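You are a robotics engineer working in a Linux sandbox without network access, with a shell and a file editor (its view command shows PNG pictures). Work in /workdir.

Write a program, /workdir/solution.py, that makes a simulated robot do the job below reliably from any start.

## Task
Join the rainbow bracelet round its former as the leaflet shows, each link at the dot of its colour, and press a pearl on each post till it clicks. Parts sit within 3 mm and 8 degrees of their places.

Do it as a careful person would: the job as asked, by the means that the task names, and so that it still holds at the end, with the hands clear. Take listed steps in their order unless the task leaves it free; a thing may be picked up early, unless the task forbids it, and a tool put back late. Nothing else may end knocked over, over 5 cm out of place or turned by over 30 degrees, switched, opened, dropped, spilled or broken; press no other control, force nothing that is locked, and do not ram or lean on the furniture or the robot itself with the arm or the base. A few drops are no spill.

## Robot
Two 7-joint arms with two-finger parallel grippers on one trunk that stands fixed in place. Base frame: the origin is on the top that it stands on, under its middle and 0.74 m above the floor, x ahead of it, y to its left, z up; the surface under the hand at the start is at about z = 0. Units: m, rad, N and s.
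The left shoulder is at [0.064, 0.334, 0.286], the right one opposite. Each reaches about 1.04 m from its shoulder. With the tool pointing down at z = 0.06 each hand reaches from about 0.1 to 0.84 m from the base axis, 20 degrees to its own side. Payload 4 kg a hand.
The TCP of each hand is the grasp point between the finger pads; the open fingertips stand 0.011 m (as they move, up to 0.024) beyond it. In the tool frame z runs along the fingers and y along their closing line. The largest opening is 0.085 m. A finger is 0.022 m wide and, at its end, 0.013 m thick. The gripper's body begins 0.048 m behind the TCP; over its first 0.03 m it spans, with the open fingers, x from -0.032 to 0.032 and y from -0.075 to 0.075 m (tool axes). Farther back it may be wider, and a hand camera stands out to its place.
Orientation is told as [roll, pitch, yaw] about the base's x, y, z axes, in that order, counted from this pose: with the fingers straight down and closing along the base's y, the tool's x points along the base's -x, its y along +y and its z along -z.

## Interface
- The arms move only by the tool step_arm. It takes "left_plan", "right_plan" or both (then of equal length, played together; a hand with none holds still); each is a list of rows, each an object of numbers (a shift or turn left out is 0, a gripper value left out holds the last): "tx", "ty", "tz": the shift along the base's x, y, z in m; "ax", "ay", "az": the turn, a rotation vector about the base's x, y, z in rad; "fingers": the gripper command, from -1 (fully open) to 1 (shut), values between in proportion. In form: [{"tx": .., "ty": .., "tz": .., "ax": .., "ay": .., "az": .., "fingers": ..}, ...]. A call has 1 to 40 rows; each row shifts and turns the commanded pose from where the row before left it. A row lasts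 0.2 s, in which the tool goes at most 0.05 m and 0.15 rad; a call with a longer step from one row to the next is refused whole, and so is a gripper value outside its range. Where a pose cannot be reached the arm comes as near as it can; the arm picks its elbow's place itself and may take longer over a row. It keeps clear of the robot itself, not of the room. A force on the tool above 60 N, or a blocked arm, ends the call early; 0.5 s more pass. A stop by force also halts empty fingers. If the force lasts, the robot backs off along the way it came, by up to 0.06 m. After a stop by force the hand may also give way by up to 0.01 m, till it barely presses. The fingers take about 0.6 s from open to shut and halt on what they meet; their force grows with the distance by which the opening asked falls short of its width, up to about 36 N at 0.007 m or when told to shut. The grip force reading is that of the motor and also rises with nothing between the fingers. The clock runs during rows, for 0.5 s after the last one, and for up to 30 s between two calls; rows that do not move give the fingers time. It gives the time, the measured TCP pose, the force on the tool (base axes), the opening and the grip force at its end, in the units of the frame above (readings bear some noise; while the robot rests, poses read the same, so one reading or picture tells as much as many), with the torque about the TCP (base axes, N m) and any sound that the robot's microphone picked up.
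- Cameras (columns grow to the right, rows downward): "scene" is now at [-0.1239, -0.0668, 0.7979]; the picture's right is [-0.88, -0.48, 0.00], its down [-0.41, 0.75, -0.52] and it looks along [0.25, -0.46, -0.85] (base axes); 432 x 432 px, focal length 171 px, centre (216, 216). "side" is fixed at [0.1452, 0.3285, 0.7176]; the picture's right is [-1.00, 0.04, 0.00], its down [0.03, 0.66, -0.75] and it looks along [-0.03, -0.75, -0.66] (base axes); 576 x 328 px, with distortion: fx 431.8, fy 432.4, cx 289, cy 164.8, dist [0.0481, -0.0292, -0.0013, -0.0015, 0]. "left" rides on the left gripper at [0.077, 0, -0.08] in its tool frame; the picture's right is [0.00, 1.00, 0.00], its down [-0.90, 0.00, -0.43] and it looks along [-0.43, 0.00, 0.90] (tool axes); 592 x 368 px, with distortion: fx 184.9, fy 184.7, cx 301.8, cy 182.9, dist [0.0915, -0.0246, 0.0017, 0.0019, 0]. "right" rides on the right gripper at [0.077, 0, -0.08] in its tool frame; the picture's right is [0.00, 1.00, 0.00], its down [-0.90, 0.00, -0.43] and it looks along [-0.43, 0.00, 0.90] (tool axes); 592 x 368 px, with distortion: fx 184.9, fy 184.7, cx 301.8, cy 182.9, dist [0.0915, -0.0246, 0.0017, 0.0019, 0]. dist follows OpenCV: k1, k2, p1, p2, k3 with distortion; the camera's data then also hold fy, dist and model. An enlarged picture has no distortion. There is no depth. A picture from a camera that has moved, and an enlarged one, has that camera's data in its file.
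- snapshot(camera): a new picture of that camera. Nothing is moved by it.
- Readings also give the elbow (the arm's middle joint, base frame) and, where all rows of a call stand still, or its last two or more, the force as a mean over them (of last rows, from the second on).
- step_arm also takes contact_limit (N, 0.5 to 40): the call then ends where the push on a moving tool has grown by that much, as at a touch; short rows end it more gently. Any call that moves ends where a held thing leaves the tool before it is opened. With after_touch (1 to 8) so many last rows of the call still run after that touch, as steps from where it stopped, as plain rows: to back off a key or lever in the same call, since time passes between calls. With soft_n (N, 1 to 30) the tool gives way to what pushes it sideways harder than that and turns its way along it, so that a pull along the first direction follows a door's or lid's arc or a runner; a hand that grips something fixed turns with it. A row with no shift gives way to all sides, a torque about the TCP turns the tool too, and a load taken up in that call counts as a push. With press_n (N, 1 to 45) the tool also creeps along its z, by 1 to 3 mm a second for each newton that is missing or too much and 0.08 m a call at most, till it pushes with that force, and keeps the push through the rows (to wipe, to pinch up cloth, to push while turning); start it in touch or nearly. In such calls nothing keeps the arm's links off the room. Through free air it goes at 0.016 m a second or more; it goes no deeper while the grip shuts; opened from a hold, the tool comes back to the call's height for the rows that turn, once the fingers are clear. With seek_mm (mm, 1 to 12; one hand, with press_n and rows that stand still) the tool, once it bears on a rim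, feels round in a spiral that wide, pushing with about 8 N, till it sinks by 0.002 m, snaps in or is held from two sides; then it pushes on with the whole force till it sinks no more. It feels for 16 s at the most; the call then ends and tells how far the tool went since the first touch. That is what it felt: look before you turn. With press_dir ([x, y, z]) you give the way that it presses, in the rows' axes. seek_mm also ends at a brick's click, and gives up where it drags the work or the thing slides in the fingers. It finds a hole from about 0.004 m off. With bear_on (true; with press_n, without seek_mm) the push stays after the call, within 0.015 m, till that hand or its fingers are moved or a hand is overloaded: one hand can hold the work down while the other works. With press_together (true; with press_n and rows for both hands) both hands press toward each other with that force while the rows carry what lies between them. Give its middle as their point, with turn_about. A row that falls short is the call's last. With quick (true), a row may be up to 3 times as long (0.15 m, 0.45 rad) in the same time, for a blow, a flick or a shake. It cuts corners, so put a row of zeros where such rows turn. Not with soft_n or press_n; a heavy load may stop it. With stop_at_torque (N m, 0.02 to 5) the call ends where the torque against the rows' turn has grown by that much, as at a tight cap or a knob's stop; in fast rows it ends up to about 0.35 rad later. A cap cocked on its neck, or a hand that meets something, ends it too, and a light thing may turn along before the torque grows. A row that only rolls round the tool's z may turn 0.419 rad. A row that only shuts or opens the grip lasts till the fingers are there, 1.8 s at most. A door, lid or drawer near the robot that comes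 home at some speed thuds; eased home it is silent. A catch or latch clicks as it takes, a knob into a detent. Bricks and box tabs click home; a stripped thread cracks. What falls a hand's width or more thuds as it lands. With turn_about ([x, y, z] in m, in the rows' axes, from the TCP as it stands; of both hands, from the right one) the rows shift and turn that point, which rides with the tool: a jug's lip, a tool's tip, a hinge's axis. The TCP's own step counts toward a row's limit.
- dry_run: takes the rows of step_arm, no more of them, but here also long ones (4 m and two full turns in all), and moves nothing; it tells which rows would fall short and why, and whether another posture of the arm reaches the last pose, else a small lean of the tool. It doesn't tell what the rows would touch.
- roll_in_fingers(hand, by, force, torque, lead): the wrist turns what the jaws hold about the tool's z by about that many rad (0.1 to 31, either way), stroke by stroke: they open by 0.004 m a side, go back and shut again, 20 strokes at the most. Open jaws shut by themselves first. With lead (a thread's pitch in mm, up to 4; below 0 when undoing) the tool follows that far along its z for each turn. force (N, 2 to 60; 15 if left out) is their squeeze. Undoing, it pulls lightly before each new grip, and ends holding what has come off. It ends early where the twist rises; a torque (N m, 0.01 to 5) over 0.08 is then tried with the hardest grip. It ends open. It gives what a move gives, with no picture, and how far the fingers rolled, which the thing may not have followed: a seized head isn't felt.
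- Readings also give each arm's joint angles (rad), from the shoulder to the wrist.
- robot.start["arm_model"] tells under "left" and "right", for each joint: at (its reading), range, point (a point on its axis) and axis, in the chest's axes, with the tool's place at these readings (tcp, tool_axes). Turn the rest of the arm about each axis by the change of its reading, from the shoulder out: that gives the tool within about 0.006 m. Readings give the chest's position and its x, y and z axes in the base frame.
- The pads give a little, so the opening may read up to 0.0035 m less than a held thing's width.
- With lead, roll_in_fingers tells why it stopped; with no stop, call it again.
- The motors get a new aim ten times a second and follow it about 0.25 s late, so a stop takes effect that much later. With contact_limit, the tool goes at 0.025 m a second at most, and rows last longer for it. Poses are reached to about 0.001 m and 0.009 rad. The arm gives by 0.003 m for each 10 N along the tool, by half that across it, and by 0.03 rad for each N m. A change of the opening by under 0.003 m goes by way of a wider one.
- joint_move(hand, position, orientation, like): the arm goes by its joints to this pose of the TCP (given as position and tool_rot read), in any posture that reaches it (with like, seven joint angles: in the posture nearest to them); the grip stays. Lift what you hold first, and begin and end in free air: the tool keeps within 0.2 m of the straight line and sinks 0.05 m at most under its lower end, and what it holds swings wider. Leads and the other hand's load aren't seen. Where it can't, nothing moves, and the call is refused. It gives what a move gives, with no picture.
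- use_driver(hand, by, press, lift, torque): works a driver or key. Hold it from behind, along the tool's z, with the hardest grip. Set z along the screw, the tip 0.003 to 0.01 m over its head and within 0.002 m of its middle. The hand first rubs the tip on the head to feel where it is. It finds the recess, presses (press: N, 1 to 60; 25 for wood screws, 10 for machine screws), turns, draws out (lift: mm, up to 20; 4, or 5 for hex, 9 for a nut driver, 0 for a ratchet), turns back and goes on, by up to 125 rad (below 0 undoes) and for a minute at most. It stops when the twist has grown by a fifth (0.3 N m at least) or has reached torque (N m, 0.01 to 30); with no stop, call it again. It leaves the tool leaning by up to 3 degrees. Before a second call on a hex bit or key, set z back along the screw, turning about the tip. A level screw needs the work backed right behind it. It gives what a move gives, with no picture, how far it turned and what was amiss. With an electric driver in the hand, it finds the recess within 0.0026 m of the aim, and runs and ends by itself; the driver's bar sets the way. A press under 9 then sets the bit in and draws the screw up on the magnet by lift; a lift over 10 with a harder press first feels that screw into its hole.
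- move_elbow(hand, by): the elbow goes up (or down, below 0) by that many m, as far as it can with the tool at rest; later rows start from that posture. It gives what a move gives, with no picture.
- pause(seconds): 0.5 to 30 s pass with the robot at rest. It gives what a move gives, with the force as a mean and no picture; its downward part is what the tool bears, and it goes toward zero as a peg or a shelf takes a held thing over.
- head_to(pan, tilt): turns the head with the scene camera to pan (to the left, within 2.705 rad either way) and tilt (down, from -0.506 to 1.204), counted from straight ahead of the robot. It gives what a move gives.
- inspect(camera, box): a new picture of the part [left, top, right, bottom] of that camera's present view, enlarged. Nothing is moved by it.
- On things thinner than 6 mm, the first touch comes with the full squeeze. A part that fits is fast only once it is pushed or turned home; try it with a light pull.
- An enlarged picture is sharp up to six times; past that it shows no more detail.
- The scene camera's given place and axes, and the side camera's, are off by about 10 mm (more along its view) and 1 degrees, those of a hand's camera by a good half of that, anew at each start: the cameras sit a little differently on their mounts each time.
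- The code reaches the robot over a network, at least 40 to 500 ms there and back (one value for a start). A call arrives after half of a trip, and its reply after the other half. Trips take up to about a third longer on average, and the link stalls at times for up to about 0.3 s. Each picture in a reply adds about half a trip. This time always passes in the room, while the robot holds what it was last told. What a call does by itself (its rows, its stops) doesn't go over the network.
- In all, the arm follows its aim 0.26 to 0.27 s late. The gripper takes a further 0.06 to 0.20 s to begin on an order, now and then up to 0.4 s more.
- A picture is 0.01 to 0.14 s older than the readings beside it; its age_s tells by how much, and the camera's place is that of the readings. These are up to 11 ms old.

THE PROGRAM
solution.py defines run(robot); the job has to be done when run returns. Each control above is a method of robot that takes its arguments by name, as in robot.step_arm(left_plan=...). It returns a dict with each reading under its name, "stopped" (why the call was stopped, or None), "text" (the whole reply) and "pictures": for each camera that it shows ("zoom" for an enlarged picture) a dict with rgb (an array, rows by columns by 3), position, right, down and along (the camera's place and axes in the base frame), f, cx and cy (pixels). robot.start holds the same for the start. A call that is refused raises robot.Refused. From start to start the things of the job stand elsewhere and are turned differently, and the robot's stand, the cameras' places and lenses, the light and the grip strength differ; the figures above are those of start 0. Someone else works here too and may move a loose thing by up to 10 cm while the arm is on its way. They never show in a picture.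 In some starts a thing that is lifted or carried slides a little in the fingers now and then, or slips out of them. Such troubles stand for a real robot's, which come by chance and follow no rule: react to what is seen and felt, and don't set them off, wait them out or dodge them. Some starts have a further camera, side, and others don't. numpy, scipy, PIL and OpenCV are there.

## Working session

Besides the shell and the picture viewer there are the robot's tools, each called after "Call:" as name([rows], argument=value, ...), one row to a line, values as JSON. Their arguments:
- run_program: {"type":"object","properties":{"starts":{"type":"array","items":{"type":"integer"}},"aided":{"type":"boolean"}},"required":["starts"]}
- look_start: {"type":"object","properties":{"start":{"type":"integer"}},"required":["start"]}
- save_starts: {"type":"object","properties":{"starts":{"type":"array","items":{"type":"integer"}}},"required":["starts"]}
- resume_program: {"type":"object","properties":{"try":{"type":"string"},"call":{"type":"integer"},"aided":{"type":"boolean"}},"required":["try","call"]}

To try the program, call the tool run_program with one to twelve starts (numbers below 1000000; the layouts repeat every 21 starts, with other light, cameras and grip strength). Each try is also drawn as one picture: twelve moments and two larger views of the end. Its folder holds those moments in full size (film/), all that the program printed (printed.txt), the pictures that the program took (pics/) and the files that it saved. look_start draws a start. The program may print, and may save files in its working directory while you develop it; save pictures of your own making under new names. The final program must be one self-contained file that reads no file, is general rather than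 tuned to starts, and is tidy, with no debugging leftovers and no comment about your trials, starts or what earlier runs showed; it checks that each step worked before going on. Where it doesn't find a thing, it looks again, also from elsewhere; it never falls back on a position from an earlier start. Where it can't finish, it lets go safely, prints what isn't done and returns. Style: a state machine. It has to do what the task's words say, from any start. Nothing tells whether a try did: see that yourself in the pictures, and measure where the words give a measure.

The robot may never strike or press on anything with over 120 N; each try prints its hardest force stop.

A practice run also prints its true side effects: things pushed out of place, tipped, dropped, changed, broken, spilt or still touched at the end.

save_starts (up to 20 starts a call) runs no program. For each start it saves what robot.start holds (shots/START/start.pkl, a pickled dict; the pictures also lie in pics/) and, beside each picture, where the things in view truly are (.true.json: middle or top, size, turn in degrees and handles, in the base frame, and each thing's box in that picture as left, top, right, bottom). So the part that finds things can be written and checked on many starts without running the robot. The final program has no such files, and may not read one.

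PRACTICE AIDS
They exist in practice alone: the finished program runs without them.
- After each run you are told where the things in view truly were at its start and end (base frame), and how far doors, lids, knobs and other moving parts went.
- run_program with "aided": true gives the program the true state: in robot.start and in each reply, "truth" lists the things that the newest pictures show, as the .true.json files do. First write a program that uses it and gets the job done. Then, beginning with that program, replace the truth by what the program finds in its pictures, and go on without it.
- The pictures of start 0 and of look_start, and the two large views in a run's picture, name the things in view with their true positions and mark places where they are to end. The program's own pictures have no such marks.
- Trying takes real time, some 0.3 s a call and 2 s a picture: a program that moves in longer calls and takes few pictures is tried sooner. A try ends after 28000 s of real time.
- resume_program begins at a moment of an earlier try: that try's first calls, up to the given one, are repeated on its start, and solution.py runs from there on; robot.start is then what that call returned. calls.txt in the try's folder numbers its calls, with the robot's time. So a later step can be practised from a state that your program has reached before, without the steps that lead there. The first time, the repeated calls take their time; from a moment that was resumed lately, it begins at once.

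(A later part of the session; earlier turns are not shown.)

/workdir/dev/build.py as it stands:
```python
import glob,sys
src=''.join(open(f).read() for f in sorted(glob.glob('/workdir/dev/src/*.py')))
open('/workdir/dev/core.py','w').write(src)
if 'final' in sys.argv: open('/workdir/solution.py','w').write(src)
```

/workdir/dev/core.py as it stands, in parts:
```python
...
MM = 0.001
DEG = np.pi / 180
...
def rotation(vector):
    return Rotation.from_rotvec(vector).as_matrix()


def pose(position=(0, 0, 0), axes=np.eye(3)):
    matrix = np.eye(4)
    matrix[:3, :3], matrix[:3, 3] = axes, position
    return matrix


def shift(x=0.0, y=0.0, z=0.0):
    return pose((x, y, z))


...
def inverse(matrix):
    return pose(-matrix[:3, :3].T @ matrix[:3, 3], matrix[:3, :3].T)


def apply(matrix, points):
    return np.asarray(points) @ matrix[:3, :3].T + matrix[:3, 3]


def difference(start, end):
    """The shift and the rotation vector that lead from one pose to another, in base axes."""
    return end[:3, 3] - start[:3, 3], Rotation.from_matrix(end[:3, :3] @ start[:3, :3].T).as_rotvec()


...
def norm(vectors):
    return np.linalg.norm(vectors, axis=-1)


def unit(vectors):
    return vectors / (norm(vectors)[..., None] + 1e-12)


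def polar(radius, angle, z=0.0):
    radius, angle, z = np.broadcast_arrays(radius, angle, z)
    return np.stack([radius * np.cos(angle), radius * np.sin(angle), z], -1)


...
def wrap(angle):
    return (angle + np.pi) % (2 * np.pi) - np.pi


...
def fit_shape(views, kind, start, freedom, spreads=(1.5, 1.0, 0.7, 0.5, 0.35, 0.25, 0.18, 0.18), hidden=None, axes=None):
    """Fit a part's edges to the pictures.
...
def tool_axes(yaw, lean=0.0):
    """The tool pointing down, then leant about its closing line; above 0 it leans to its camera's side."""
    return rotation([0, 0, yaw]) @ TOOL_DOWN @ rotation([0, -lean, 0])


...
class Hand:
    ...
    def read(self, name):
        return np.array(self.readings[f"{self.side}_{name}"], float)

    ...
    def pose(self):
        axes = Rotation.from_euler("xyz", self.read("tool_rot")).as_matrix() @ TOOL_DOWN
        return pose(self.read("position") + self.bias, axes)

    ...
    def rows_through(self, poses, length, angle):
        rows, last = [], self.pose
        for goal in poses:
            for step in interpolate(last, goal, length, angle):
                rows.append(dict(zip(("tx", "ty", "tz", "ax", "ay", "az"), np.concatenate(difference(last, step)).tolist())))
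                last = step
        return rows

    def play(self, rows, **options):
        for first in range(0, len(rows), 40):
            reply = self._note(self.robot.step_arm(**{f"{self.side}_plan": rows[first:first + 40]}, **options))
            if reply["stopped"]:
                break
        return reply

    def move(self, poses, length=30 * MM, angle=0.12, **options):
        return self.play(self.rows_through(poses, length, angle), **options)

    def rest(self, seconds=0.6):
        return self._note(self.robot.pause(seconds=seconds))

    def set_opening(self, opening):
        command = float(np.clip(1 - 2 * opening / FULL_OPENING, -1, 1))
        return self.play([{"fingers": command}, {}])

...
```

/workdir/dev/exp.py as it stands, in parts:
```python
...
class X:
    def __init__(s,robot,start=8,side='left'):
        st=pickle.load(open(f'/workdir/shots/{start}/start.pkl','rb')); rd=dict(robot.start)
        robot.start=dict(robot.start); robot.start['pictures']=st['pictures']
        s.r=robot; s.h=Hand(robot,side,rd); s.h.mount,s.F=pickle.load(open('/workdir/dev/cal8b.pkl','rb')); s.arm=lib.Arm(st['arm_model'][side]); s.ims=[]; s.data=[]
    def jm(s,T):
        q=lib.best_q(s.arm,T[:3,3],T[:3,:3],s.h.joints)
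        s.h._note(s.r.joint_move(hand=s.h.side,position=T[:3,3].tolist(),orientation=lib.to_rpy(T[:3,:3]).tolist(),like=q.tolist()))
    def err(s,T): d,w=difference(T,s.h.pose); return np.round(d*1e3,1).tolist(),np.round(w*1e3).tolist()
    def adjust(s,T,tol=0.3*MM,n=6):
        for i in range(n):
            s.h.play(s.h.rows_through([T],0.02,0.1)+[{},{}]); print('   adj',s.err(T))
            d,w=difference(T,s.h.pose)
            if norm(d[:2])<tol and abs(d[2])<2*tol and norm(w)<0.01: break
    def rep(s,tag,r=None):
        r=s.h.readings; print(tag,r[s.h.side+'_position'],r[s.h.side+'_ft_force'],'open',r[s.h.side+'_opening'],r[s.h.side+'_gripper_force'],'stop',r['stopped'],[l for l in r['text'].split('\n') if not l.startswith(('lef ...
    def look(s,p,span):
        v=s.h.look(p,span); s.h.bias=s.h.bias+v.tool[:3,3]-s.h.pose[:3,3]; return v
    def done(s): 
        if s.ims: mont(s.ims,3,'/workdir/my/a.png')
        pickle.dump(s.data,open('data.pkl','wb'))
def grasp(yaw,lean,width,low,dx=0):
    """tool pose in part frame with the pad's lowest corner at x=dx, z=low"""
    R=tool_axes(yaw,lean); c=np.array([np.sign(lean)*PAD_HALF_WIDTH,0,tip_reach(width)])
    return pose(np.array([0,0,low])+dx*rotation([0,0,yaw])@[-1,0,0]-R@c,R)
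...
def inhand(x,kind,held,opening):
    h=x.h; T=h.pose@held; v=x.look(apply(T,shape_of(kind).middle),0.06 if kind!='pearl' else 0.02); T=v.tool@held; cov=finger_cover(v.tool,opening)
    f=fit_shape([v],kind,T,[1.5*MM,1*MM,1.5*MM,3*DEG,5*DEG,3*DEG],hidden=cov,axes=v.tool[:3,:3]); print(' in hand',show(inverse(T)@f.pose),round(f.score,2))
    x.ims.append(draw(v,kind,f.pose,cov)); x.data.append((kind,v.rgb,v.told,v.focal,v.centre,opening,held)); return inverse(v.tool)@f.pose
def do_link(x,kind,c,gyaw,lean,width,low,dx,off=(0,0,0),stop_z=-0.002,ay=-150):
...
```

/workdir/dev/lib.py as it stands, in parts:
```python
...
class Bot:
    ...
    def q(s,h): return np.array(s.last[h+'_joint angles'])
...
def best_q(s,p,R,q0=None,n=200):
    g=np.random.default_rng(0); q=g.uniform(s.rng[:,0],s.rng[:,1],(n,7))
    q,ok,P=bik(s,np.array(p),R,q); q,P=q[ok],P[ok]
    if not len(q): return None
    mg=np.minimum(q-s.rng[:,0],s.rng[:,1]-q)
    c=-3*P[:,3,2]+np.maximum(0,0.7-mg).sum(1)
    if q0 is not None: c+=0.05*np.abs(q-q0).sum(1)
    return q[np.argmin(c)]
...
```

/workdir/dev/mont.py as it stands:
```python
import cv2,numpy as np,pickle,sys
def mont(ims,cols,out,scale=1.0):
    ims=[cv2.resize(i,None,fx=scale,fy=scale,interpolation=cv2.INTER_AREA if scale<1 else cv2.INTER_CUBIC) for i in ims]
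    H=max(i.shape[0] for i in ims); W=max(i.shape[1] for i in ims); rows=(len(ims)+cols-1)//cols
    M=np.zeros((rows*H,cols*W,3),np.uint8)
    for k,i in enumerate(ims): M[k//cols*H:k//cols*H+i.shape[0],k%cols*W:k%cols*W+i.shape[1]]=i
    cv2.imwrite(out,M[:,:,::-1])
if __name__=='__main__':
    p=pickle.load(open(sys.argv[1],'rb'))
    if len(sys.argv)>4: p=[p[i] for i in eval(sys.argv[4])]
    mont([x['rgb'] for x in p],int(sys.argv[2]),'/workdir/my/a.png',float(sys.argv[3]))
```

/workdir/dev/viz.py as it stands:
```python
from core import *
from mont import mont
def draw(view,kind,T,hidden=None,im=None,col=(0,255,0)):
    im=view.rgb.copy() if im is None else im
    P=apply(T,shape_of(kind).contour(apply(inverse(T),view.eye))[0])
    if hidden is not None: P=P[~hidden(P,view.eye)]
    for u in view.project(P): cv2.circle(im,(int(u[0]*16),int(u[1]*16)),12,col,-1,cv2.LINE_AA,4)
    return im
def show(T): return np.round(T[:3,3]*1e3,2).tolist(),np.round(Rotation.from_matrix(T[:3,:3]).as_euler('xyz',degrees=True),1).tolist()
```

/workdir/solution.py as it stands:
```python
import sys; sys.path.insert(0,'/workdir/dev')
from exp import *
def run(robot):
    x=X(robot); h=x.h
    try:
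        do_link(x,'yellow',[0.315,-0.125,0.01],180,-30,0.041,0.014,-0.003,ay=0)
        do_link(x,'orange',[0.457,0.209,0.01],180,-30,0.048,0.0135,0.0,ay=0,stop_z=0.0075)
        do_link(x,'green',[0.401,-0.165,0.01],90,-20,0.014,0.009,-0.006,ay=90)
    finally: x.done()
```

View /workdir/my/a.png

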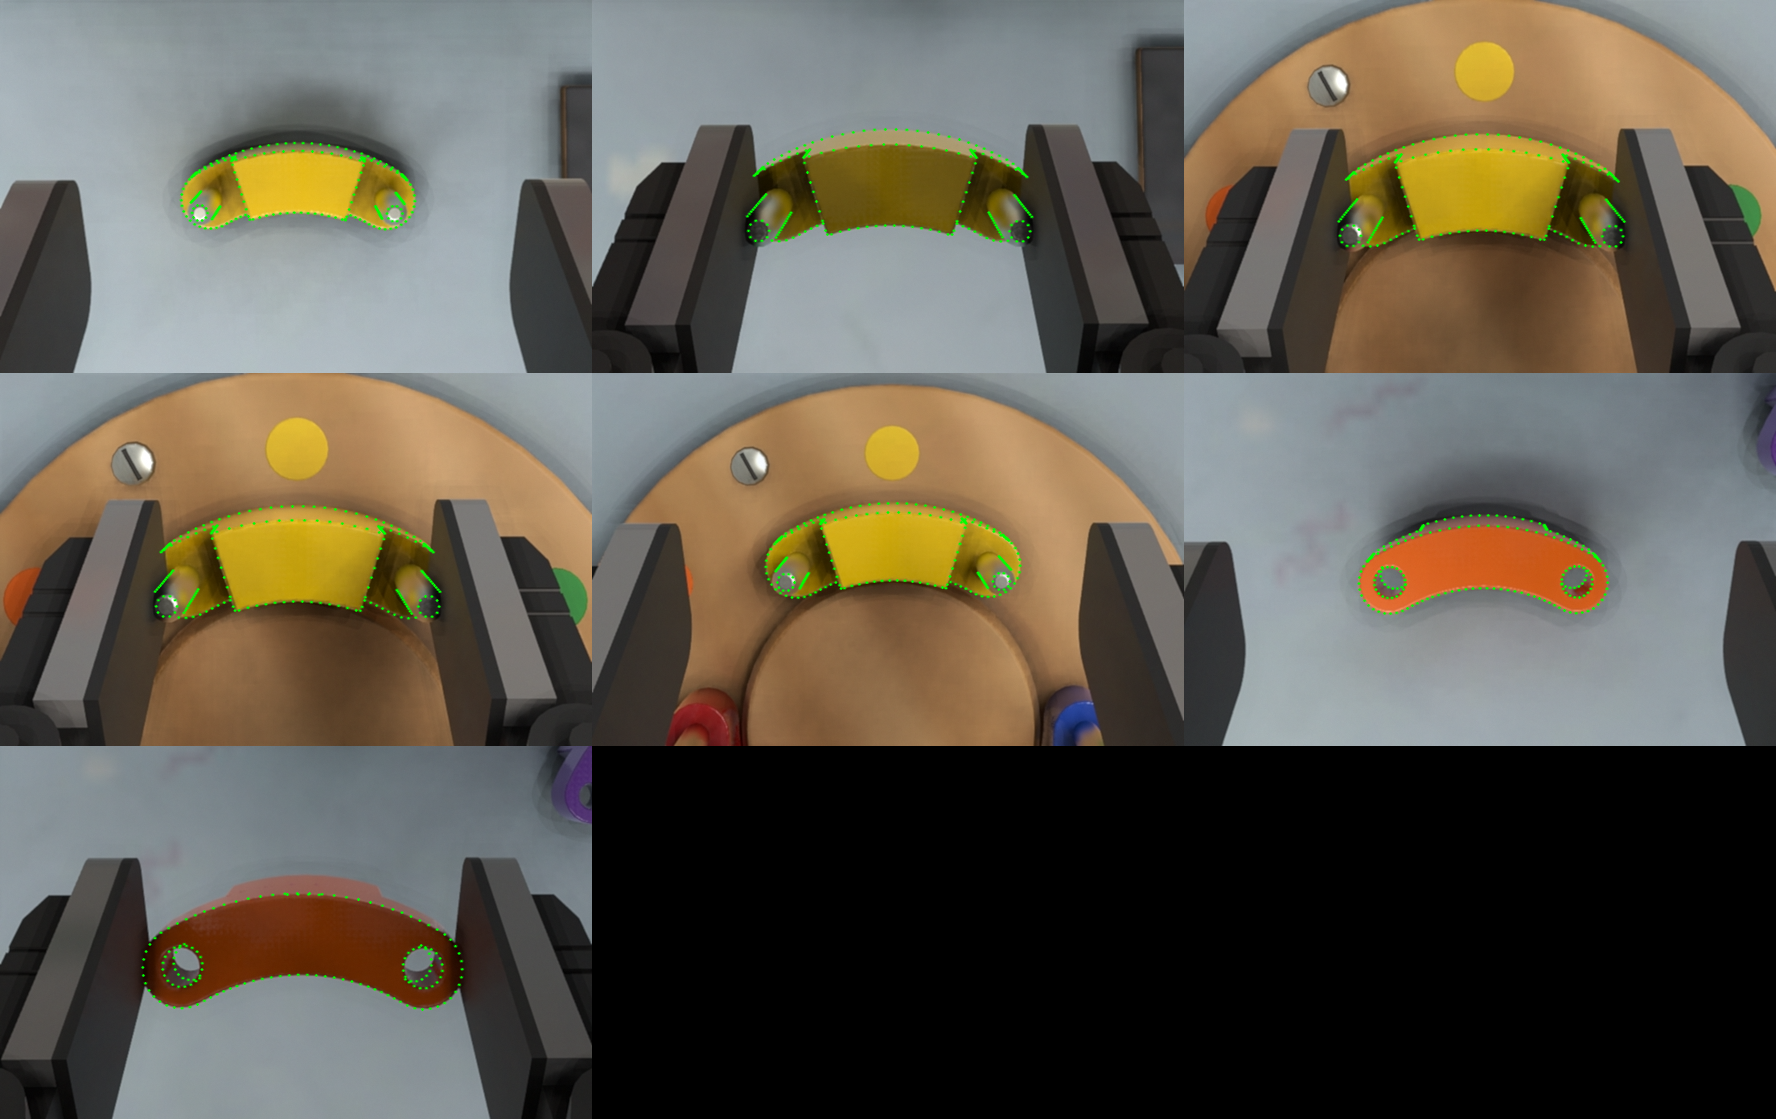

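```bash
cd /workdir; cat runs/014_start8/printed.txt | head -20; cat runs/014_start8/calls.txt | tail -22
```

```text
yellow iou 0.86 ([317.14, -124.71, 0.32], [-0.0, 0.0, -178.8]) 0.83
([316.93, -124.61, 0.18], [-0.0, 0.0, -179.0]) 0.8243887772134574
   adj ([0.8, -0.2, -0.1], [-7.0, -1.0, 5.0])
   adj ([-0.5, 0.8, -0.3], [3.0, 2.0, -4.0])
   adj ([-0.2, -0.1, -0.5], [2.0, -0.0, 5.0])
!grip [0.3216, -0.1253, 0.0389] [-0.5, -0.5, 0.0] open 0.0407 26.2 stop None []
 in hand ([0.18, 0.13, -0.81], [-0.1, -0.0, 0.1]) 0.75
 in hand ([-0.06, 0.11, 0.48], [0.3, 0.1, -0.1]) 0.83
   adj ([0.3, -0.7, 0.2], [-5.0, 5.0, 7.0])
   adj ([-0.3, -0.2, -0.1], [6.0, -1.0, -4.0])
   adj ([0.5, 0.4, -0.0], [-3.0, -5.0, -4.0])
   adj ([-0.2, 0.3, -0.0], [-3.0, -5.0, 5.0])
   adj ([0.1, 0.6, -0.2], [4.0, 7.0, -3.0])
   adj ([-0.0, 0.4, -0.1], [-4.0, -4.0, 5.0])
!down [0.4437, 0.073, 0.0514] [-1.2, 0.1, 2.7] open 0.0407 25.5 stop None []
  at ([0.5, 0.0, -0.1], [3.0, 6.0, -4.0])
!rest [0.4437, 0.073, 0.0514] [-0.6, -0.1, 2.5] open 0.0407 25.8 stop None []
  at ([0.5, 0.0, -0.1], [3.0, 6.0, -2.0])
 in hand ([-0.21, 0.05, 0.0], [0.1, 0.5, -0.0]) 0.81
!open [0.4436, 0.0729, 0.05] [0.3, -0.3, 0.1] open 0.0525 0.0 stop None []
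62 138.5 s inspect
63 140.6 s step_arm
64 142.1 s step_arm
65 143.7 s pause
66 144.2 s inspect
67 146.2 s step_arm
68 147.8 s step_arm
69 162.9 s joint_move
70 164.6 s pause
71 165.1 s inspect
72 167.4 s joint_move
73 169.0 s pause
74 169.5 s inspect
75 171.5 s step_arm
76 173.2 s step_arm
77 174.8 s step_arm
78 176.4 s step_arm
79 178.6 s step_arm
80 180.2 s pause
81 181.7 s step_arm
82 183.3 s pause
83 183.9 s inspect
```

```bash
cd /workdir; cat > dev/lay.py <<'E'
import json,glob,pickle,numpy as np
def truth(i):
    T={}
    for f in glob.glob(f'/workdir/shots/{i}/pics/*.true.json'):
        for x in json.load(open(f))['things']: T[(x['name'],tuple(x['centre']))]=x
    return list(T.values())
if __name__=='__main__':
  for i in range(21):
    t=truth(i); st=[x for x in t if x['name']=='starter link']
    if st: a=np.radians(st[0]['yaw']); c=np.array(st[0]['centre'][:2])-0.0336*np.array([np.cos(a),np.sin(a)])
    else: a=np.radians(45); c=np.array([0.1552,-0.340 if i in(12,20) else -0.2688])
    R=np.array([[np.cos(a),np.sin(a)],[-np.sin(a),np.cos(a)]])
    def loc(x): return np.round(R@(np.array(x['centre'][:2])-c)*1000).astype(int).tolist(),round((x['yaw']-np.degrees(a)+180)%360-180)
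    print(i,'leaf',[loc(x) for x in t if 'leaflet' in x['name']],'pad',[loc(x) for x in t if 'pad' in x['name']],'links',[loc(x) for x in t if x['name']=='bracelet link'],[ (x['name'],loc(x)[0]) for x in t if 'pot' in x['name'] or 'tape' in x['name']])
E
python3 dev/lay.py; python3 - <<'E'
import pickle
s=pickle.load(open('/workdir/shots/0/start.pkl','rb'))
print(s.keys()); print(s['arm_model'])
E
```

```text
0 leaf [([321, 35], -73)] pad [([106, -21], -92)] links [([-111, -115], -20), ([33, 156], 5), ([-78, 141], -155), ([19, -136], 13), ([-55, -143], 23)] []
1 leaf [([331, 110], -76)] pad [] links [([-75, -95], -36), ([48, 163], 45), ([-61, 109], -177), ([35, -100], 38), ([-17, -167], 5)] []
2 leaf [([342, -16], -101)] pad [] links [([-38, -134], -30), ([-5, 194], -1), ([44, 204], -180), ([30, -176], 10), ([85, -285], 5)] []
3 leaf [([302, -84], -87)] pad [] links [([-58, -139], -30), ([61, 112], 21), ([12, 170], -163), ([14, -199], 28), ([-100, -235], 40)] [('masking tape roll', [451, -400])]
4 leaf [([314, 69], -96)] pad [([102, -77], -94)] links [([-78, -122], -28), ([97, 175], 5), ([46, 212], 167), ([1, -115], 40), ([-68, -234], 12)] []
5 leaf [([338, 100], -86)] pad [([156, -50], -84)] links [([-84, -90], -32), ([-5, 193], 6), ([-60, 131], -179), ([81, -172], 28), ([3, -210], 42)] []
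6 leaf [([321, 89], -99)] pad [([121, 6], -95)] links [([27, -197], -27), ([42, 116], 5), ([-44, 120], -136), ([55, -99], -12), ([-24, -117], 40)] []
7 leaf [([333, 15], -89)] pad [([130, -79], -91)] links [([-91, -133], 10), ([62, 161], 28), ([-34, 139], 174), ([20, -119], 34), ([40, -187], 20)] [('masking tape roll', [451, -400]), ('sealed paste pot', [430, -500])]
8 leaf [([261, 73], -91)] pad [([115, -36], -89)] links [([-27, -159], -2), ([115, 175], 1), ([29, 215], -156), ([24, -141], 43), ([7, -235], 35)] []
9 leaf [([319, -88], -100)] pad [([111, -14], -90)] links [([-66, -110], -23), ([-8, 135], -10), ([-60, 153], -137), ([25, -130], 14), ([46, -293], 4)] []
10 leaf [([342, 40], -105)] pad [] links [([9, -153], 3), ([65, 194], 17), ([-66, 138], 167), ([73, -112], 30), ([-125, -204], 18)] []
11 leaf [([298, 127], -84)] pad [([106, 11], -84)] links [([6, 168], 19), ([-54, 141], -177), ([12, -112], 27), ([10, -298], 40)] []
12 leaf [([351, 16], -85)] pad [([122, -100], -103)] links [([-57, -153], 5), ([106, 161], 27), ([57, 121], -180), ([-102, -25], 38), ([-37, -280], 19)] []
13 leaf [([348, -7], -93)] pad [] links [([-104, -134], 2), ([-11, 132], -11), ([27, 203], -147), ([59, -165], 58), ([30, -292], 31)] []
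14 leaf [([345, 89], -93)] pad [([160, 28], -98)] links [([42, -129], -25), ([56, 190], 21), ([-4, 210], 168), ([-89, -78], 56), ([-39, -261], 19)] [('masking tape roll', [451, -400]), ('sealed paste pot', [430, -500])]
15 leaf [([319, 25], -75)] pad [] links [([-93, -159], -58), ([-3, 137], 17), ([-80, 130], -144), ([7, -161], 43), ([-3, -279], -10)] [('masking tape roll', [451, -400]), ('sealed paste pot', [430, -500])]
16 leaf [([290, -120], -93)] pad [([127, 1], -94)] links [([-13, -140], -13), ([49, 167], 19), ([-75, 139], 156), ([73, -206], 42), ([-14, -253], -20)] [('masking tape roll', [451, -400])]
17 leaf [([345, -44], -78)] pad [([141, 79], -85)] links [([-16, -178], -51), ([64, 98], 0), ([10, 130], -164), ([36, -112], 8), ([65, -262], 7)] [('masking tape roll', [451, -400])]
18 leaf [([313, 74], -85)] pad [([121, -88], -92)] links [([-91, -74], -24), ([22, 129], -12), ([-99, 124], -160), ([22, -173], 45), ([-33, -256], -20)] [('masking tape roll', [451, -400])]
19 leaf [([301, -102], -84)] pad [([126, 42], -91)] links [([-96, -100], -3), ([7, 166], -23), ([-71, 106], -155), ([7, -132], 19), ([-62, -169], -2)] [('masking tape roll', [451, -400]), ('sealed paste pot', [430, -500])]
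20 leaf [([342, -75], -98)] pad [([164, -34], -88)] links [([-69, -141], -13), ([86, 119], 10), ([-30, 197], -160), ([73, -137], 50), ([95, -285], 0)] [('sealed paste pot', [430, -500])]
dict_keys(['stopped', 'text', 'time', 'left_position', 'left_tool_rot', 'left_ft_force', 'left_torque', 'left_opening', 'left_gripper_force', 'left_joint angles', 'left_elbow', 'right_position', 'right_tool_rot', 'right_ft_force', 'right_torque', 'right_opening', 'right_gripper_force', 'right_joint angles', 'right_elbow', 'chest position', 'chest axes', 'head pan, tilt', 'pictures', 'arm_model'])
{'left': {'at': [0.72047, 0.60109, -0.09076, 0.8498, 0.05166, 1.69122, 2.35218], 'range': [[-3.05433, 3.05433], [-2.19911, 2.19911], [-3.05433, 3.05433], [0.03491, 2.53073], [-3.05433, 3.05433], [-2.04204, 2.04204], [-3.05433, 3.05433]], 'point': [[0.06, 0.33, -0.1283], [0.0635, 0.334, 0.0], [0.1572, 0.2603, 0.1735], [0.242, 0.1774, 0.3474], [0.3832, 0.0261, 0.373], [0.4572, -0.0486, 0.3859], [0.4572, -0.0489, 0.2184]], 'axis': [[0.0, 0.0, -1.0], [0.6597, 0.7515, 0.0], [0.425, -0.3731, 0.8247], [0.7132, 0.6991, -0.0513], [0.6993, -0.7045, 0.1214], [0.7097, 0.7045, -0.0001], [0.0009, -0.001, -1.0]], 'slides': [False, False, False, False, False, False, False], 'tcp': [0.4573, -0.0491, 0.0764], 'tool_axes': [[-1.0, -0.0003, -0.0009], [-0.0003, 1.0, -0.001], [0.0009, -0.001, -1.0]]}, 'right': {'at': [0.45832, 0.35779, 1.08926, 1.77291, -0.33755, 1.2158, -2.41658], 'range': [[-3.05433, 3.05433], [-2.19911, 2.19911], [-3.05433, 3.05433], [0.03491, 2.53073], [-3.05433, 3.05433], [-2.04204, 2.04204], [-3.05433, 3.05433]], 'point': [[0.06, -0.33, -0.1283], [0.0624, -0.3348, 0.0], [0.1313, -0.3079, 0.1971], [0.2008, -0.2703, 0.3922], [0.3506, -0.3949, 0.3179], [0.4251, -0.4607, 0.2812], [0.4253, -0.4606,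 0.1137]], 'axis': [[0.0, 0.0, 1.0], [-0.4425, 0.8968, 0.0], [-0.3141, -0.155, -0.9367], [0.5396, 0.7826, -0.3104], [-0.7022, 0.6217, 0.3469], [0.663, 0.7487, 0.0002], [-0.0008, 0.0004, 1.0]], 'slides': [False, False, False, False, False, False, False], 'tcp': [0.4255, -0.4607, -0.0284], 'tool_axes': [[-1.0, -0.0002, -0.0008], [-0.0002, 1.0, -0.0004], [0.0008, -0.0004, -1.0]]}}
```

```bash
cd /workdir; python3 - <<'E'
import sys; sys.path.insert(0,'dev')
from mont import *
import pickle
ims=[pickle.load(open(f'shots/{i}/start.pkl','rb'))['pictures']['scene']['rgb'] for i in [1,2,3,4,5,6,7,8,9,12,16,20]]
mont(ims,4,'my/a.png')
E
```

```text
(no output)
```

View /workdir/my/a.png

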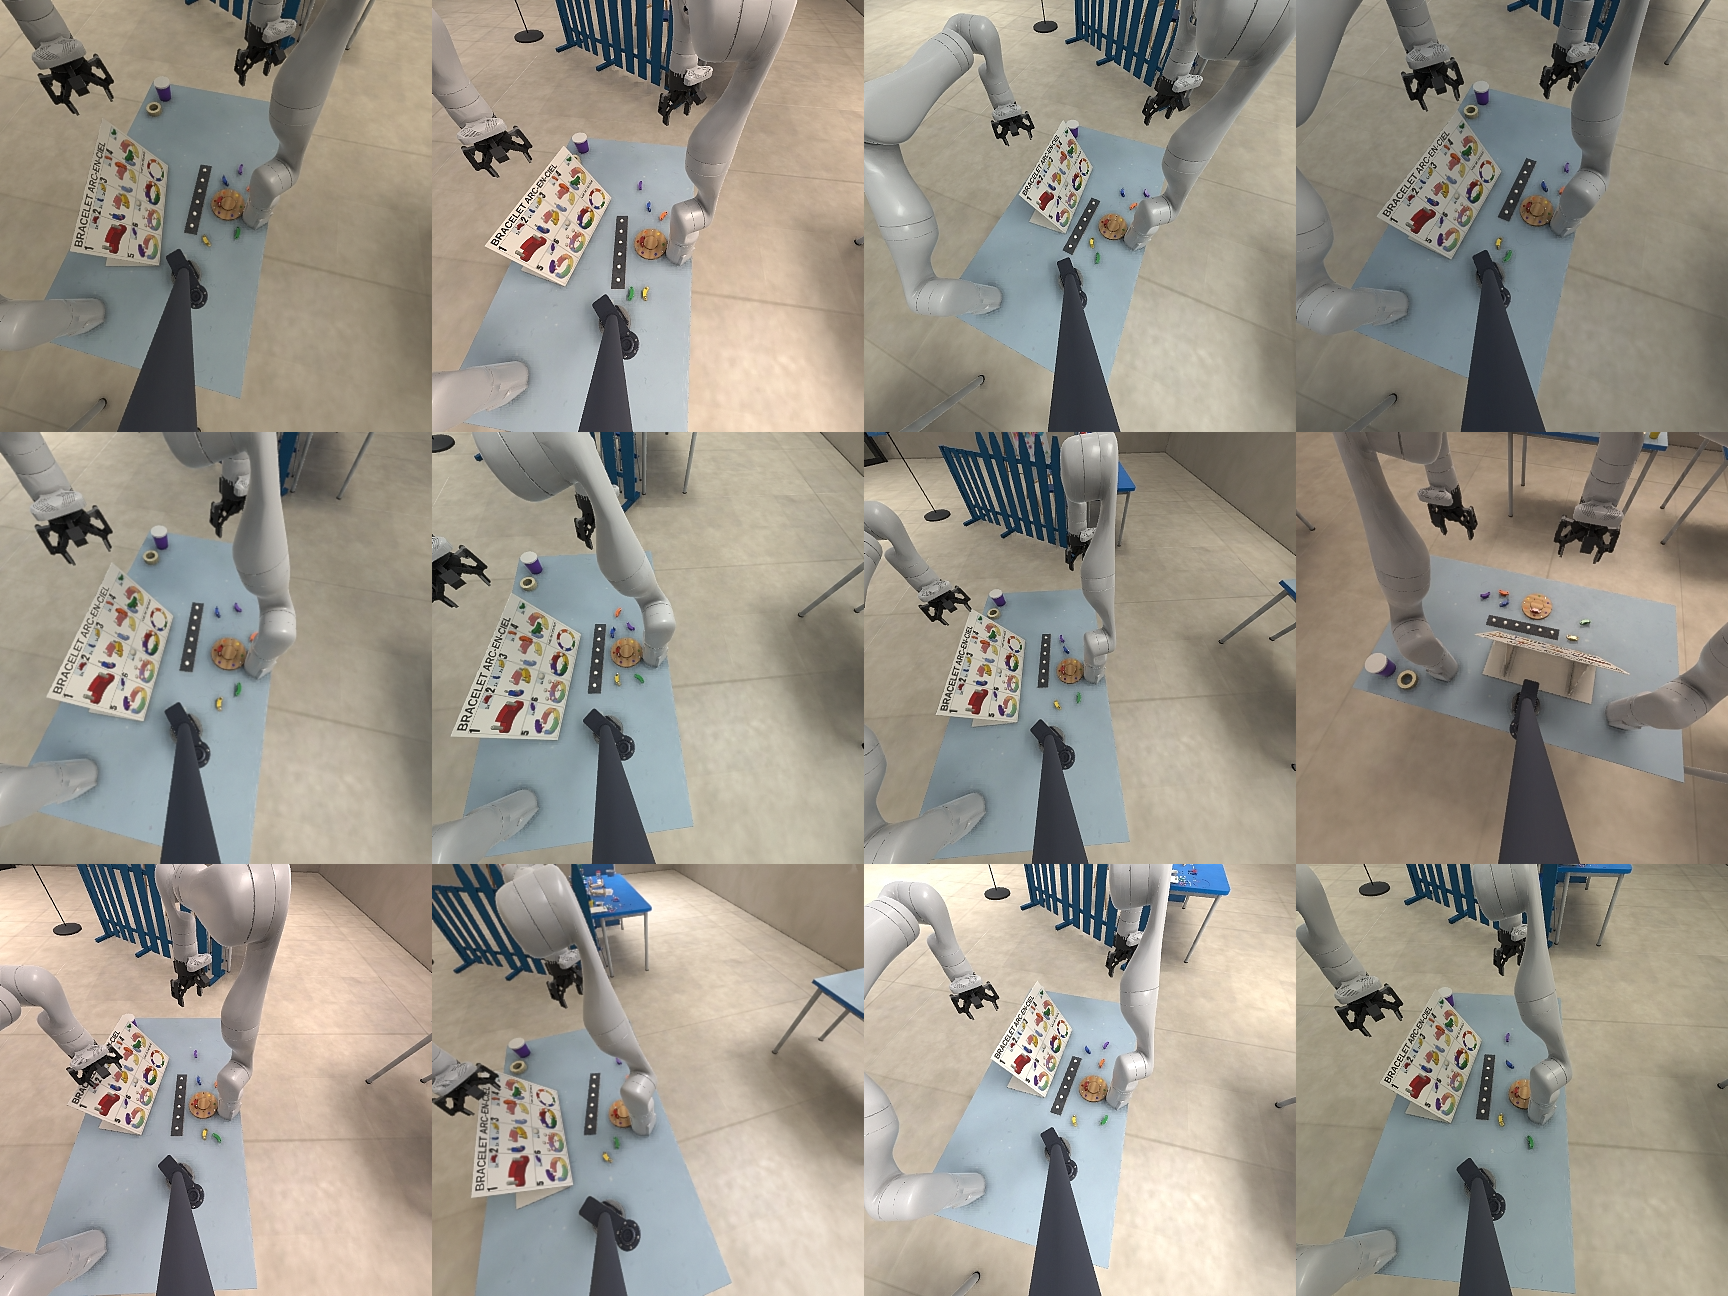

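```bash
cd /workdir; cat > dev/src/25_arm.py <<'E'


# ---------------------------------------------------------------- the arm's kinematics

class Arm:
    """Forward and inverse kinematics of one arm, for many postures at once."""

    def __init__(self, model, chest):
        self.known = np.array(model["at"])
        self.low, self.high = np.array(model["range"]).T
        self.points, self.axes = apply(chest, model["point"]), unit(np.array(model["axis"])) @ chest[:3, :3].T
        self.tool = chest @ pose(model["tcp"], rotation(Rotation.from_matrix(np.array(model["tool_axes"]).T).as_rotvec()))
        self.foot, self.shoulder = self.points[0] * [1, 1, 0], self.points[1]
        self.crossings = np.cross(np.eye(3), self.axes[:, None])
        self.fan = np.array([[azimuth, 0.5, 0, 1.5, 0, 1.1, 0] for azimuth in np.linspace(-3, 3, 25)])
        self.fan_tips = self.forward(self.fan)[0][:, :3, 3]

    def forward(self, joints):
        """The tool's poses, and a point and the axis of each joint."""
        count = len(joints)
        axes, offset = np.broadcast_to(np.eye(3), (count, 3, 3)), np.zeros((count, 3))
        points, hinges = np.zeros((count, 7, 3)), np.zeros((count, 7, 3))
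        for k, cross in enumerate(self.crossings):
            angle = (joints[:, k] - self.known[k])[:, None, None]
            points[:, k], hinges[:, k] = axes @ self.points[k] + offset, axes @ self.axes[k]
            axes = axes @ (np.eye(3) + np.sin(angle) * cross + (1 - np.cos(angle)) * (cross @ cross))
            offset = points[:, k] - axes @ self.points[k]
        tools = np.tile(np.eye(4), (count, 1, 1))
        tools[:, :3, :3], tools[:, :3, 3] = axes, offset
        return tools @ self.tool, points, hinges

    def slack(self, joints):
        """How far each joint is from its stops; the elbow's stop when stretched is counted as farther."""
        return np.minimum(joints - self.low + [0, 0, 0, 0.1, 0, 0, 0], self.high - joints)

    def follow(self, tools, joints, rounds=25, free=0):
        """Postures near the given ones that reach the poses, elbow high and off the stops; and which do."""
        joints = np.array(joints, float)
        for step in range(rounds):
            reached, points, hinges = self.forward(joints)
            spin = Rotation.from_matrix(tools[:, :3, :3] @ reached[:, :3, :3].transpose(0, 2, 1)).as_rotvec()
            error = np.hstack([tools[:, :3, 3] - reached[:, :3, 3], 0.3 * spin])
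            slope = np.concatenate([np.cross(hinges, reached[:, None, :3, 3] - points), 0.3 * hinges], 2)
            crowded = np.maximum(0.45 - self.slack(joints), 0) * np.sign(self.low + self.high - 2 * joints)
            wish = (0.8 * crowded * (step >= free) - 0.12 * joints * [0, 0, 1, 0, 0, 0, 0]) * (step < rounds - 4)
            wanted = error - np.einsum("nij,ni->nj", slope, wish)
            gram = slope.transpose(0, 2, 1) @ slope + 1e-4 * np.eye(6)
            change = wish + (slope @ np.linalg.solve(gram, wanted[..., None]))[..., 0]
            joints += change * np.minimum(1, 0.6 / (np.abs(change).max(1, keepdims=True) + 1e-9))
            if step < free:
                joints[:, 6] = wrap(joints[:, 6])
                joints[:, :6] = np.clip(joints[:, :6], self.low[:6] + 0.05, self.high[:6] - 0.05)
            else:
                joints = np.clip(joints, self.low + 0.05, self.high - 0.05)
        return joints, norm(error) < 0.5 * MM

    def solve(self, tools):
        """The most natural posture for each pose, and its cost, which is infinite where there is none."""
        wrists = tools[:, :3, 3] - 0.31 * tools[:, :3, 2]
        seeds = self.fan[norm(wrists[:, None, :2] - self.fan_tips[:, :2]).argmin(1)]
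        seeds = np.concatenate([seeds + [0, 0, 0, 0, roll, 0, 0] for roll in (0, 1.4, -1.4)])
        joints, reached = self.follow(np.tile(tools, (3, 1, 1)), seeds, rounds=45, free=15)
        cost = (3 * np.maximum(0.45 - self.slack(joints), 0).sum(1) + 0.4 * np.abs(joints[:, 2]) + 0.1 * np.abs(joints[:, 4])
                + np.maximum(0.4 - np.abs(joints[:, 5]), 0))
        cost = np.where(reached & (np.abs(joints[:, 2]) < 1.5), cost, np.inf).reshape(3, -1)
        return joints.reshape(3, -1, 7)[cost.argmin(0), np.arange(len(tools))], cost.min(0)
E
python3 dev/build.py; cat > dev/t2.py <<'E'
from viz import *
import pickle,time
s=pickle.load(open('/workdir/shots/0/start.pkl','rb'))
chest=pose(s['chest position'],np.array(s['chest axes']).T)
for side in ('left','right'):
    a=Arm(s['arm_model'][side],chest)
    print(show(a.forward(np.array([s[side+'_joint angles']]))[0][0]),s[side+'_position'])
    for P in ([0.155,-0.269,0.05],[0.327,-0.564,0.03],[0.43,0.05,0.05],[0,-0.24,0.03]):
        T=np.array([pose(P,tool_axes(y*DEG,l*DEG)) for l in (0,-30,-45) for y in range(0,360,20)])
        t=time.time(); q,c=a.solve(T); print(side,P,round(time.time()-t,3)); print(np.round(c.reshape(3,-1),1))
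E
cd dev; python3 t2.py
```

```text
([457.05, -49.26, 362.74], [-179.9, 0.1, 179.9]) [0.4572, -0.0489, 0.3619]
left [0.155, -0.269, 0.05] 0.197
[[0.  0.  0.  0.  0.  0.  0.  0.  0.  0.  0.  0.  0.  0.3 0.8 0.2 0.  0. ]
 [0.1 0.1 0.1 0.1 0.4 0.4 0.4 0.1 0.1 0.1 0.  0.1 2.  inf inf inf 1.6 0. ]
 [0.1 0.1 0.1 0.2 0.1 0.  0.1 0.2 0.1 0.1 0.1 inf inf inf inf inf inf inf]]
left [0.327, -0.564, 0.03] 0.191
[[inf inf inf inf inf inf inf inf inf inf inf inf inf inf inf inf inf inf]
 [inf inf inf inf inf inf inf inf inf inf inf inf inf inf inf inf inf inf]
 [inf inf inf inf inf 0.  0.1 inf inf inf inf inf inf inf inf inf inf inf]]
left [0.43, 0.05, 0.05] 0.183
[[0.  0.  0.  0.  0.  0.  0.  0.  0.  0.  0.  0.  0.  0.  0.1 0.1 0.5 0.2]
 [0.2 0.  0.1 0.1 0.1 0.3 0.8 0.8 0.7 0.5 0.1 0.1 0.1 0.  0.2 0.4 0.8 0.5]
 [0.6 0.1 0.1 0.1 0.3 1.  1.1 inf 1.2 0.9 0.4 0.1 0.1 0.1 0.3 1.2 2.1 1.5]]
left [0, -0.24, 0.03] 0.189
[[0.  0.  0.  0.  0.  0.  0.  0.  0.  0.  0.  0.1 0.1 0.6 0.3 0.  0.  0. ]
 [0.1 0.1 0.1 0.6 0.3 0.5 0.2 0.1 0.1 0.1 0.  0.1 1.2 inf 1.9 0.5 0.  0.1]
 [0.1 0.1 0.2 0.1 0.3 0.2 0.2 0.1 0.1 0.1 0.4 inf inf inf inf inf 0.9 0.1]]
([425.42, -460.43, 257.29], [-180.0, 0.0, -180.0]) [0.4255, -0.4607, 0.2571]
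right [0.155, -0.269, 0.05] 0.197
[[inf inf inf inf inf inf inf inf inf inf inf inf inf inf inf inf inf inf]
 [1.5 1.4 1.5 1.6 inf inf inf inf inf inf inf inf inf inf inf inf inf inf]
 [1.  0.9 0.9 1.  1.2 1.4 inf inf inf inf inf inf inf inf inf inf 1.3 1.1]]
right [0.327, -0.564, 0.03] 0.187
[[0.3 0.3 0.3 0.3 0.3 0.3 0.3 0.3 0.3 0.3 0.3 0.3 0.3 0.3 0.3 0.3 0.6 0.4]
 [0.3 0.1 0.1 0.4 1.5 inf inf inf inf 1.5 1.2 0.3 0.1 0.1 0.3 0.4 0.6 0.4]
 [0.3 0.3 0.3 0.4 1.5 inf inf inf inf inf 1.2 0.4 0.3 0.3 0.3 0.5 0.7 0.5]]
right [0.43, 0.05, 0.05] 0.187
[[0.  0.1 0.5 0.3 0.1 0.  0.  0.  0.  0.  0.  0.  0.  0.  0.  0.  0.  0. ]
 [0.  0.5 1.5 1.1 0.2 0.  0.  0.1 0.1 0.1 0.6 0.3 0.3 0.2 0.1 0.1 0.1 0. ]
 [0.9 inf inf inf inf 0.5 0.1 0.1 0.1 0.4 0.4 0.7 0.7 0.3 0.1 0.1 0.1 0.1]]
right [0, -0.24, 0.03] 0.201
[[inf inf inf inf inf inf inf inf inf inf inf inf inf inf inf inf inf inf]
 [inf inf inf inf inf 1.5 1.6 2.2 inf inf inf inf inf inf inf inf inf inf]
 [inf inf 1.4 1.2 1.  0.9 0.9 1.  1.1 1.3 1.6 inf inf inf inf inf inf inf]]
```

```bash
cd /workdir; python3 - <<'E'
s=open('dev/exp.py').read()
s=s.replace("s.arm=lib.Arm(st['arm_model'][side])","s.arm=Arm(st['arm_model'][side],shift(z=0.2858))")
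s=s.replace("q=lib.best_q(s.arm,T[:3,3],T[:3,:3],s.h.joints)","q,c=s.arm.solve(T[None]); q=q[0]; print(' jm',np.round(s.h.joints,2),'->',np.round(q,2),c)")
s=s.replace("like=q.tolist()))","like=q.tolist())); print('    got',np.round(s.h.joints,2),s.err(T))")
s=s.replace("s.h.play(s.h.rows_through([T],0.02,0.1)+[{},{}]); print('   adj',s.err(T))","d,w=difference(s.h.pose,T); g=1 if norm(d)>2*MM else 0.6; s.h.play(s.h.rows_through([pose(s.h.pose[:3,3]+g*d,rotation(w*(norm(w)>0.012)*g)@s.h.pose[:3,:3])],0.02,0.1)+[{},{}]); print('   adj',s.err(T))")
s=s.replace("norm(w)<0.01: break","norm(w)<0.013: break")
s=s.replace("[1.5*MM,1*MM,1.5*MM,3*DEG,5*DEG,3*DEG],hidden","[0.5*MM,0.5*MM,0.5*MM,1*DEG,0.5*DEG,1*DEG],spreads=(0.5,0.35,0.25,0.18,0.18),hidden")
s+='''
def sink(x,T,step,n,limit=30):
    h=x.h
    for i in range(n):
        r=h.play([{'tz':-step},{},{}]); print('   z',x.err(T)[0],r[h.side+'_ft_force'],r['stopped'],[l for l in r['text'].split('\\n') if not l.startswith(('left_','right_','chest','head','time','left joints','right joints'))])
        if r[h.side+'_ft_force'][2]>limit: break
def do_pearl(x,c,post,yaw,lean,off=(0,0),yaw2=None):
    h=x.h; h.set_opening(0.028); P=pose([c[0],c[1],0.0053],rotation([0,0,yaw*DEG])); G=grasp(0,lean*DEG,0.013,0.0017,-0.001)
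    x.jm(shift(z=0.04)@P@G); h.rest(); v=x.look(P[:3,3]+[0,0,0.005],0.04); f=fit_shape([v],'pearl',P,[5*MM,5*MM,0.1*MM,.001,.001,0.001]); P=f.pose; print(show(P),f.score); x.ims.append(draw(v,'pearl',P)); assert f.score>0.45
    h.move([P@G]); x.adjust(P@G,0.4*MM,4); h.set_opening(0); h.rest(); x.rep('!grip'); held=inverse(h.pose)@P
    h.move([shift(z=0.05)@P@G]); h.rest(); held=inhand(x,'pearl',held,h.opening)
    S=pose(apply(x.F,polar(RING_RADIUS,post*DEG,LINK_HEIGHT))+[off[0],off[1],0],rotation([0,0,(yaw if yaw2 is None else yaw2)*DEG]))
    x.jm(shift(z=0.04)@S@inverse(held)); h.move([shift(z=0.012)@S@inverse(held)]); h.rest(); held=inhand(x,'pearl',held,h.opening)
    x.adjust(shift(z=0.010)@S@inverse(held)); sink(x,S@inverse(held),1*MM,18)
    inhand(x,'pearl',held,h.opening)
    h.set_opening(0.024); x.rep('!open'); h.move([shift(z=0.03)@h.pose]); h.rest()
    v=x.look(S[:3,3]+[0,0,0.005],0.04); f=fit_shape([v],'pearl',S,[3*MM]*3+[.001]*3); print('placed',show(inverse(S)@f.pose),round(f.score,2)); x.ims.append(draw(v,'pearl',f.pose))
'''
open('dev/exp.py','w').write(s)
E
cat > solution.py <<'E'
import sys; sys.path.insert(0,'/workdir/dev')
from exp import *
def run(robot):
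    x=X(robot); h=x.h
    try:
        do_link(x,'orange',[0.457,0.209,0.01],180,-30,0.048,0.0135,0.0,ay=0,stop_z=0.0075)
        do_link(x,'green',[0.401,-0.165,0.01],90,-20,0.014,0.009,-0.006,ay=90)
    finally: x.done()
E
```

```text
(no output)
```

Call:
resume_program(try="014_start8", call=68)

```text
start 8: the program ran to its end; ended at 282 s after 59 calls; force stops 0; side effects: none; picture: runs/015_start8/film.png
truly, at the start (base frame, m): bracelet link middle [0.457, 0.209, 0.011], turned 178.0 degrees; bracelet link middle [0.315, -0.125, 0.015], turned -179.0 degrees; bracelet link middle [0.401, -0.165, 0.011], turned 24.0 degrees; bracelet link middle [0.406, 0.191, 0.015], turned -137.0 degrees; bracelet link middle [0.423, 0.285, 0.011], turned -145.0 degrees; pearl cap middle [0.317, -0.039, 0.011], turned 91.0 degrees; pearl cap middle [0.316, 0.011, 0.011], turned 91.0 degrees; pearl cap middle [0.315, 0.061, 0.011], turned 91.0 degrees; pearl cap middle [0.314, 0.111, 0.011], turned 91.0 degrees; pearl cap middle [0.313, 0.161, 0.011], turned 91.0 degrees; pearl cap middle [0.312, 0.211, 0.011], turned 91.0 degrees; rainbow bracelet leaflet middle [0.169, -0.023, 0.133], turned 89.0 degrees; starter link middle [0.396, 0.05, 0.027], turned -180.0 degrees; felt pearl pad middle [0.315, 0.086, 0.003], turned 91.0 degrees
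truly, at the end (base frame, m): bracelet link middle [0.413, 0.079, 0.023], turned 123.0 degrees; bracelet link middle [0.447, 0.084, 0.028], turned 70.0 degrees; bracelet link middle [0.508, 0.049, 0.013], turned -160.0 degrees; bracelet link middle [0.447, 0.021, 0.027], turned -60.0 degrees; bracelet link middle [0.423, 0.285, 0.011], turned -145.0 degrees; pearl cap middle [0.317, -0.039, 0.011], turned 91.0 degrees; pearl cap middle [0.316, 0.011, 0.011], turned 91.0 degrees; pearl cap middle [0.315, 0.061, 0.011], turned 91.0 degrees; pearl cap middle [0.314, 0.111, 0.011], turned 91.0 degrees; pearl cap middle [0.313, 0.161, 0.011], turned 91.0 degrees; pearl cap middle [0.312, 0.211, 0.011], turned 91.0 degrees; starter link middle [0.397, 0.05, 0.027], turned 179.0 degrees; felt pearl pad middle [0.315, 0.086, 0.003], turned 91.0 degrees; rainbow bracelet leaflet middle [0.169, -0.023, 0.133], turned 89.0 degrees
, 4.0, -0.0])
!down [0.4149, 0.0758, 0.069] [-0.1, 0.0, 0.4] open 0.0479 25.6 stop stopped in row 9 (left hand): the force on the tool changed by as much as was asked; the commanded pose now lies on the row's line, as far along as the tool got ["stopped in row 9 (left hand): the force on the tool changed by as much as was asked; the commanded pose now lies on the row's line, as far along as the tool got"]
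  at ([-0.2, 0.0, 18.4], [4.0, 4.0, 1.0])
!rest [0.415, 0.0758, 0.069] [-0.4, -0.5, 0.6] open 0.0479 25.7 stop None []
  at ([-0.1, 0.0, 18.4], [4.0, 4.0, 1.0])
 in hand ([0.02, 0.04, -0.12], [0.2, -0.1, -0.2]) 0.83
!open [0.4145, 0.0763, 0.069] [0.3, 0.1, -0.6] open 0.06 0.0 stop None []
placed ([-0.34, 0.07, 0.03], [-0.2, 2.2, 2.5]) 0.78
 jm [ 0.93  0.79  0.39  1.23 -0.04  1.63 -2.67] -> [ 0.83  0.7   0.02  1.63 -0.6   0.56  1.23] [0.06614396]
    got [ 0.81  0.7  -0.    1.63 -0.58  0.56  1.22] ([0.2, 0.9, -0.6], [0.0, 2.0, -1.0])
green iou 0.77 ([398.31, -165.05, 0.17], [-0.0, -0.0, 23.4]) 0.81
 jm [ 0.81  0.7  -0.    1.63 -0.58  0.56  1.22] -> [ 0.9   0.7  -0.04  1.66 -0.12  0.45  0.34] [0.02847419]
    got [ 0.9   0.7  -0.04  1.66 -0.13  0.45  0.34] ([-0.4, 0.9, -0.6], [-1.0, 2.0, 1.0])
([398.16, -165.01, 0.03], [-0.0, -0.0, 23.5]) 0.7886794750881199
   adj ([-0.2, 0.4, 0.3], [-0.0, 2.0, -1.0])
!grip [0.3964, -0.1612, 0.0361] [0.5, 0.7, -0.1] open 0.0146 26.2 stop None []
 in hand ([-0.01, -0.14, -0.05], [-0.0, -0.1, 0.9]) 0.12
 jm [ 0.92  0.71 -0.03  1.67 -0.12  0.43  0.33] -> [ 0.4   0.55  0.01  1.83 -0.52  0.71  1.58] [0.0542903]
    got [ 0.39  0.55  0.    1.83 -0.52  0.7   1.58] ([0.4, 0.7, 0.0], [-3.0, -2.0, 4.0])
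 in hand ([-0.17, 0.07, 0.07], [0.0, 0.3, 0.3]) 0.15
   adj ([0.0, -0.3, 0.4], [1.0, 8.0, 1.0])
!down [0.4608, 0.0548, 0.0664] [-0.4, -0.6, 0.1] open 0.0141 25.9 stop stopped in row 11 (left hand): the force on the tool changed by as much as was asked; the commanded pose now lies on the row's line, as far along as the tool got ["stopped in row 11 (left hand): the force on the tool changed by as much as was asked; the commanded pose now lies on the row's line, as far along as the tool got"]
  at ([-0.7, 0.1, 17.9], [-7.0, 5.0, -1.0])
!rest [0.4608, 0.0547, 0.0666] [0.1, -1.0, 0.9] open 0.0141 25.4 stop None []
  at ([-0.7, 0.0, 18.1], [3.0, 6.0, -2.0])
 in hand ([-0.58, -0.06, 0.38], [0.3, 0.7, 1.0]) 0.18
!open [0.4608, 0.0548, 0.0665] [-0.3, 0.1, -0.1] open 0.026 0.0 stop None []
placed ([-1.26, -0.44, -0.07], [-1.0, 4.0, -0.1]) 0.08
```

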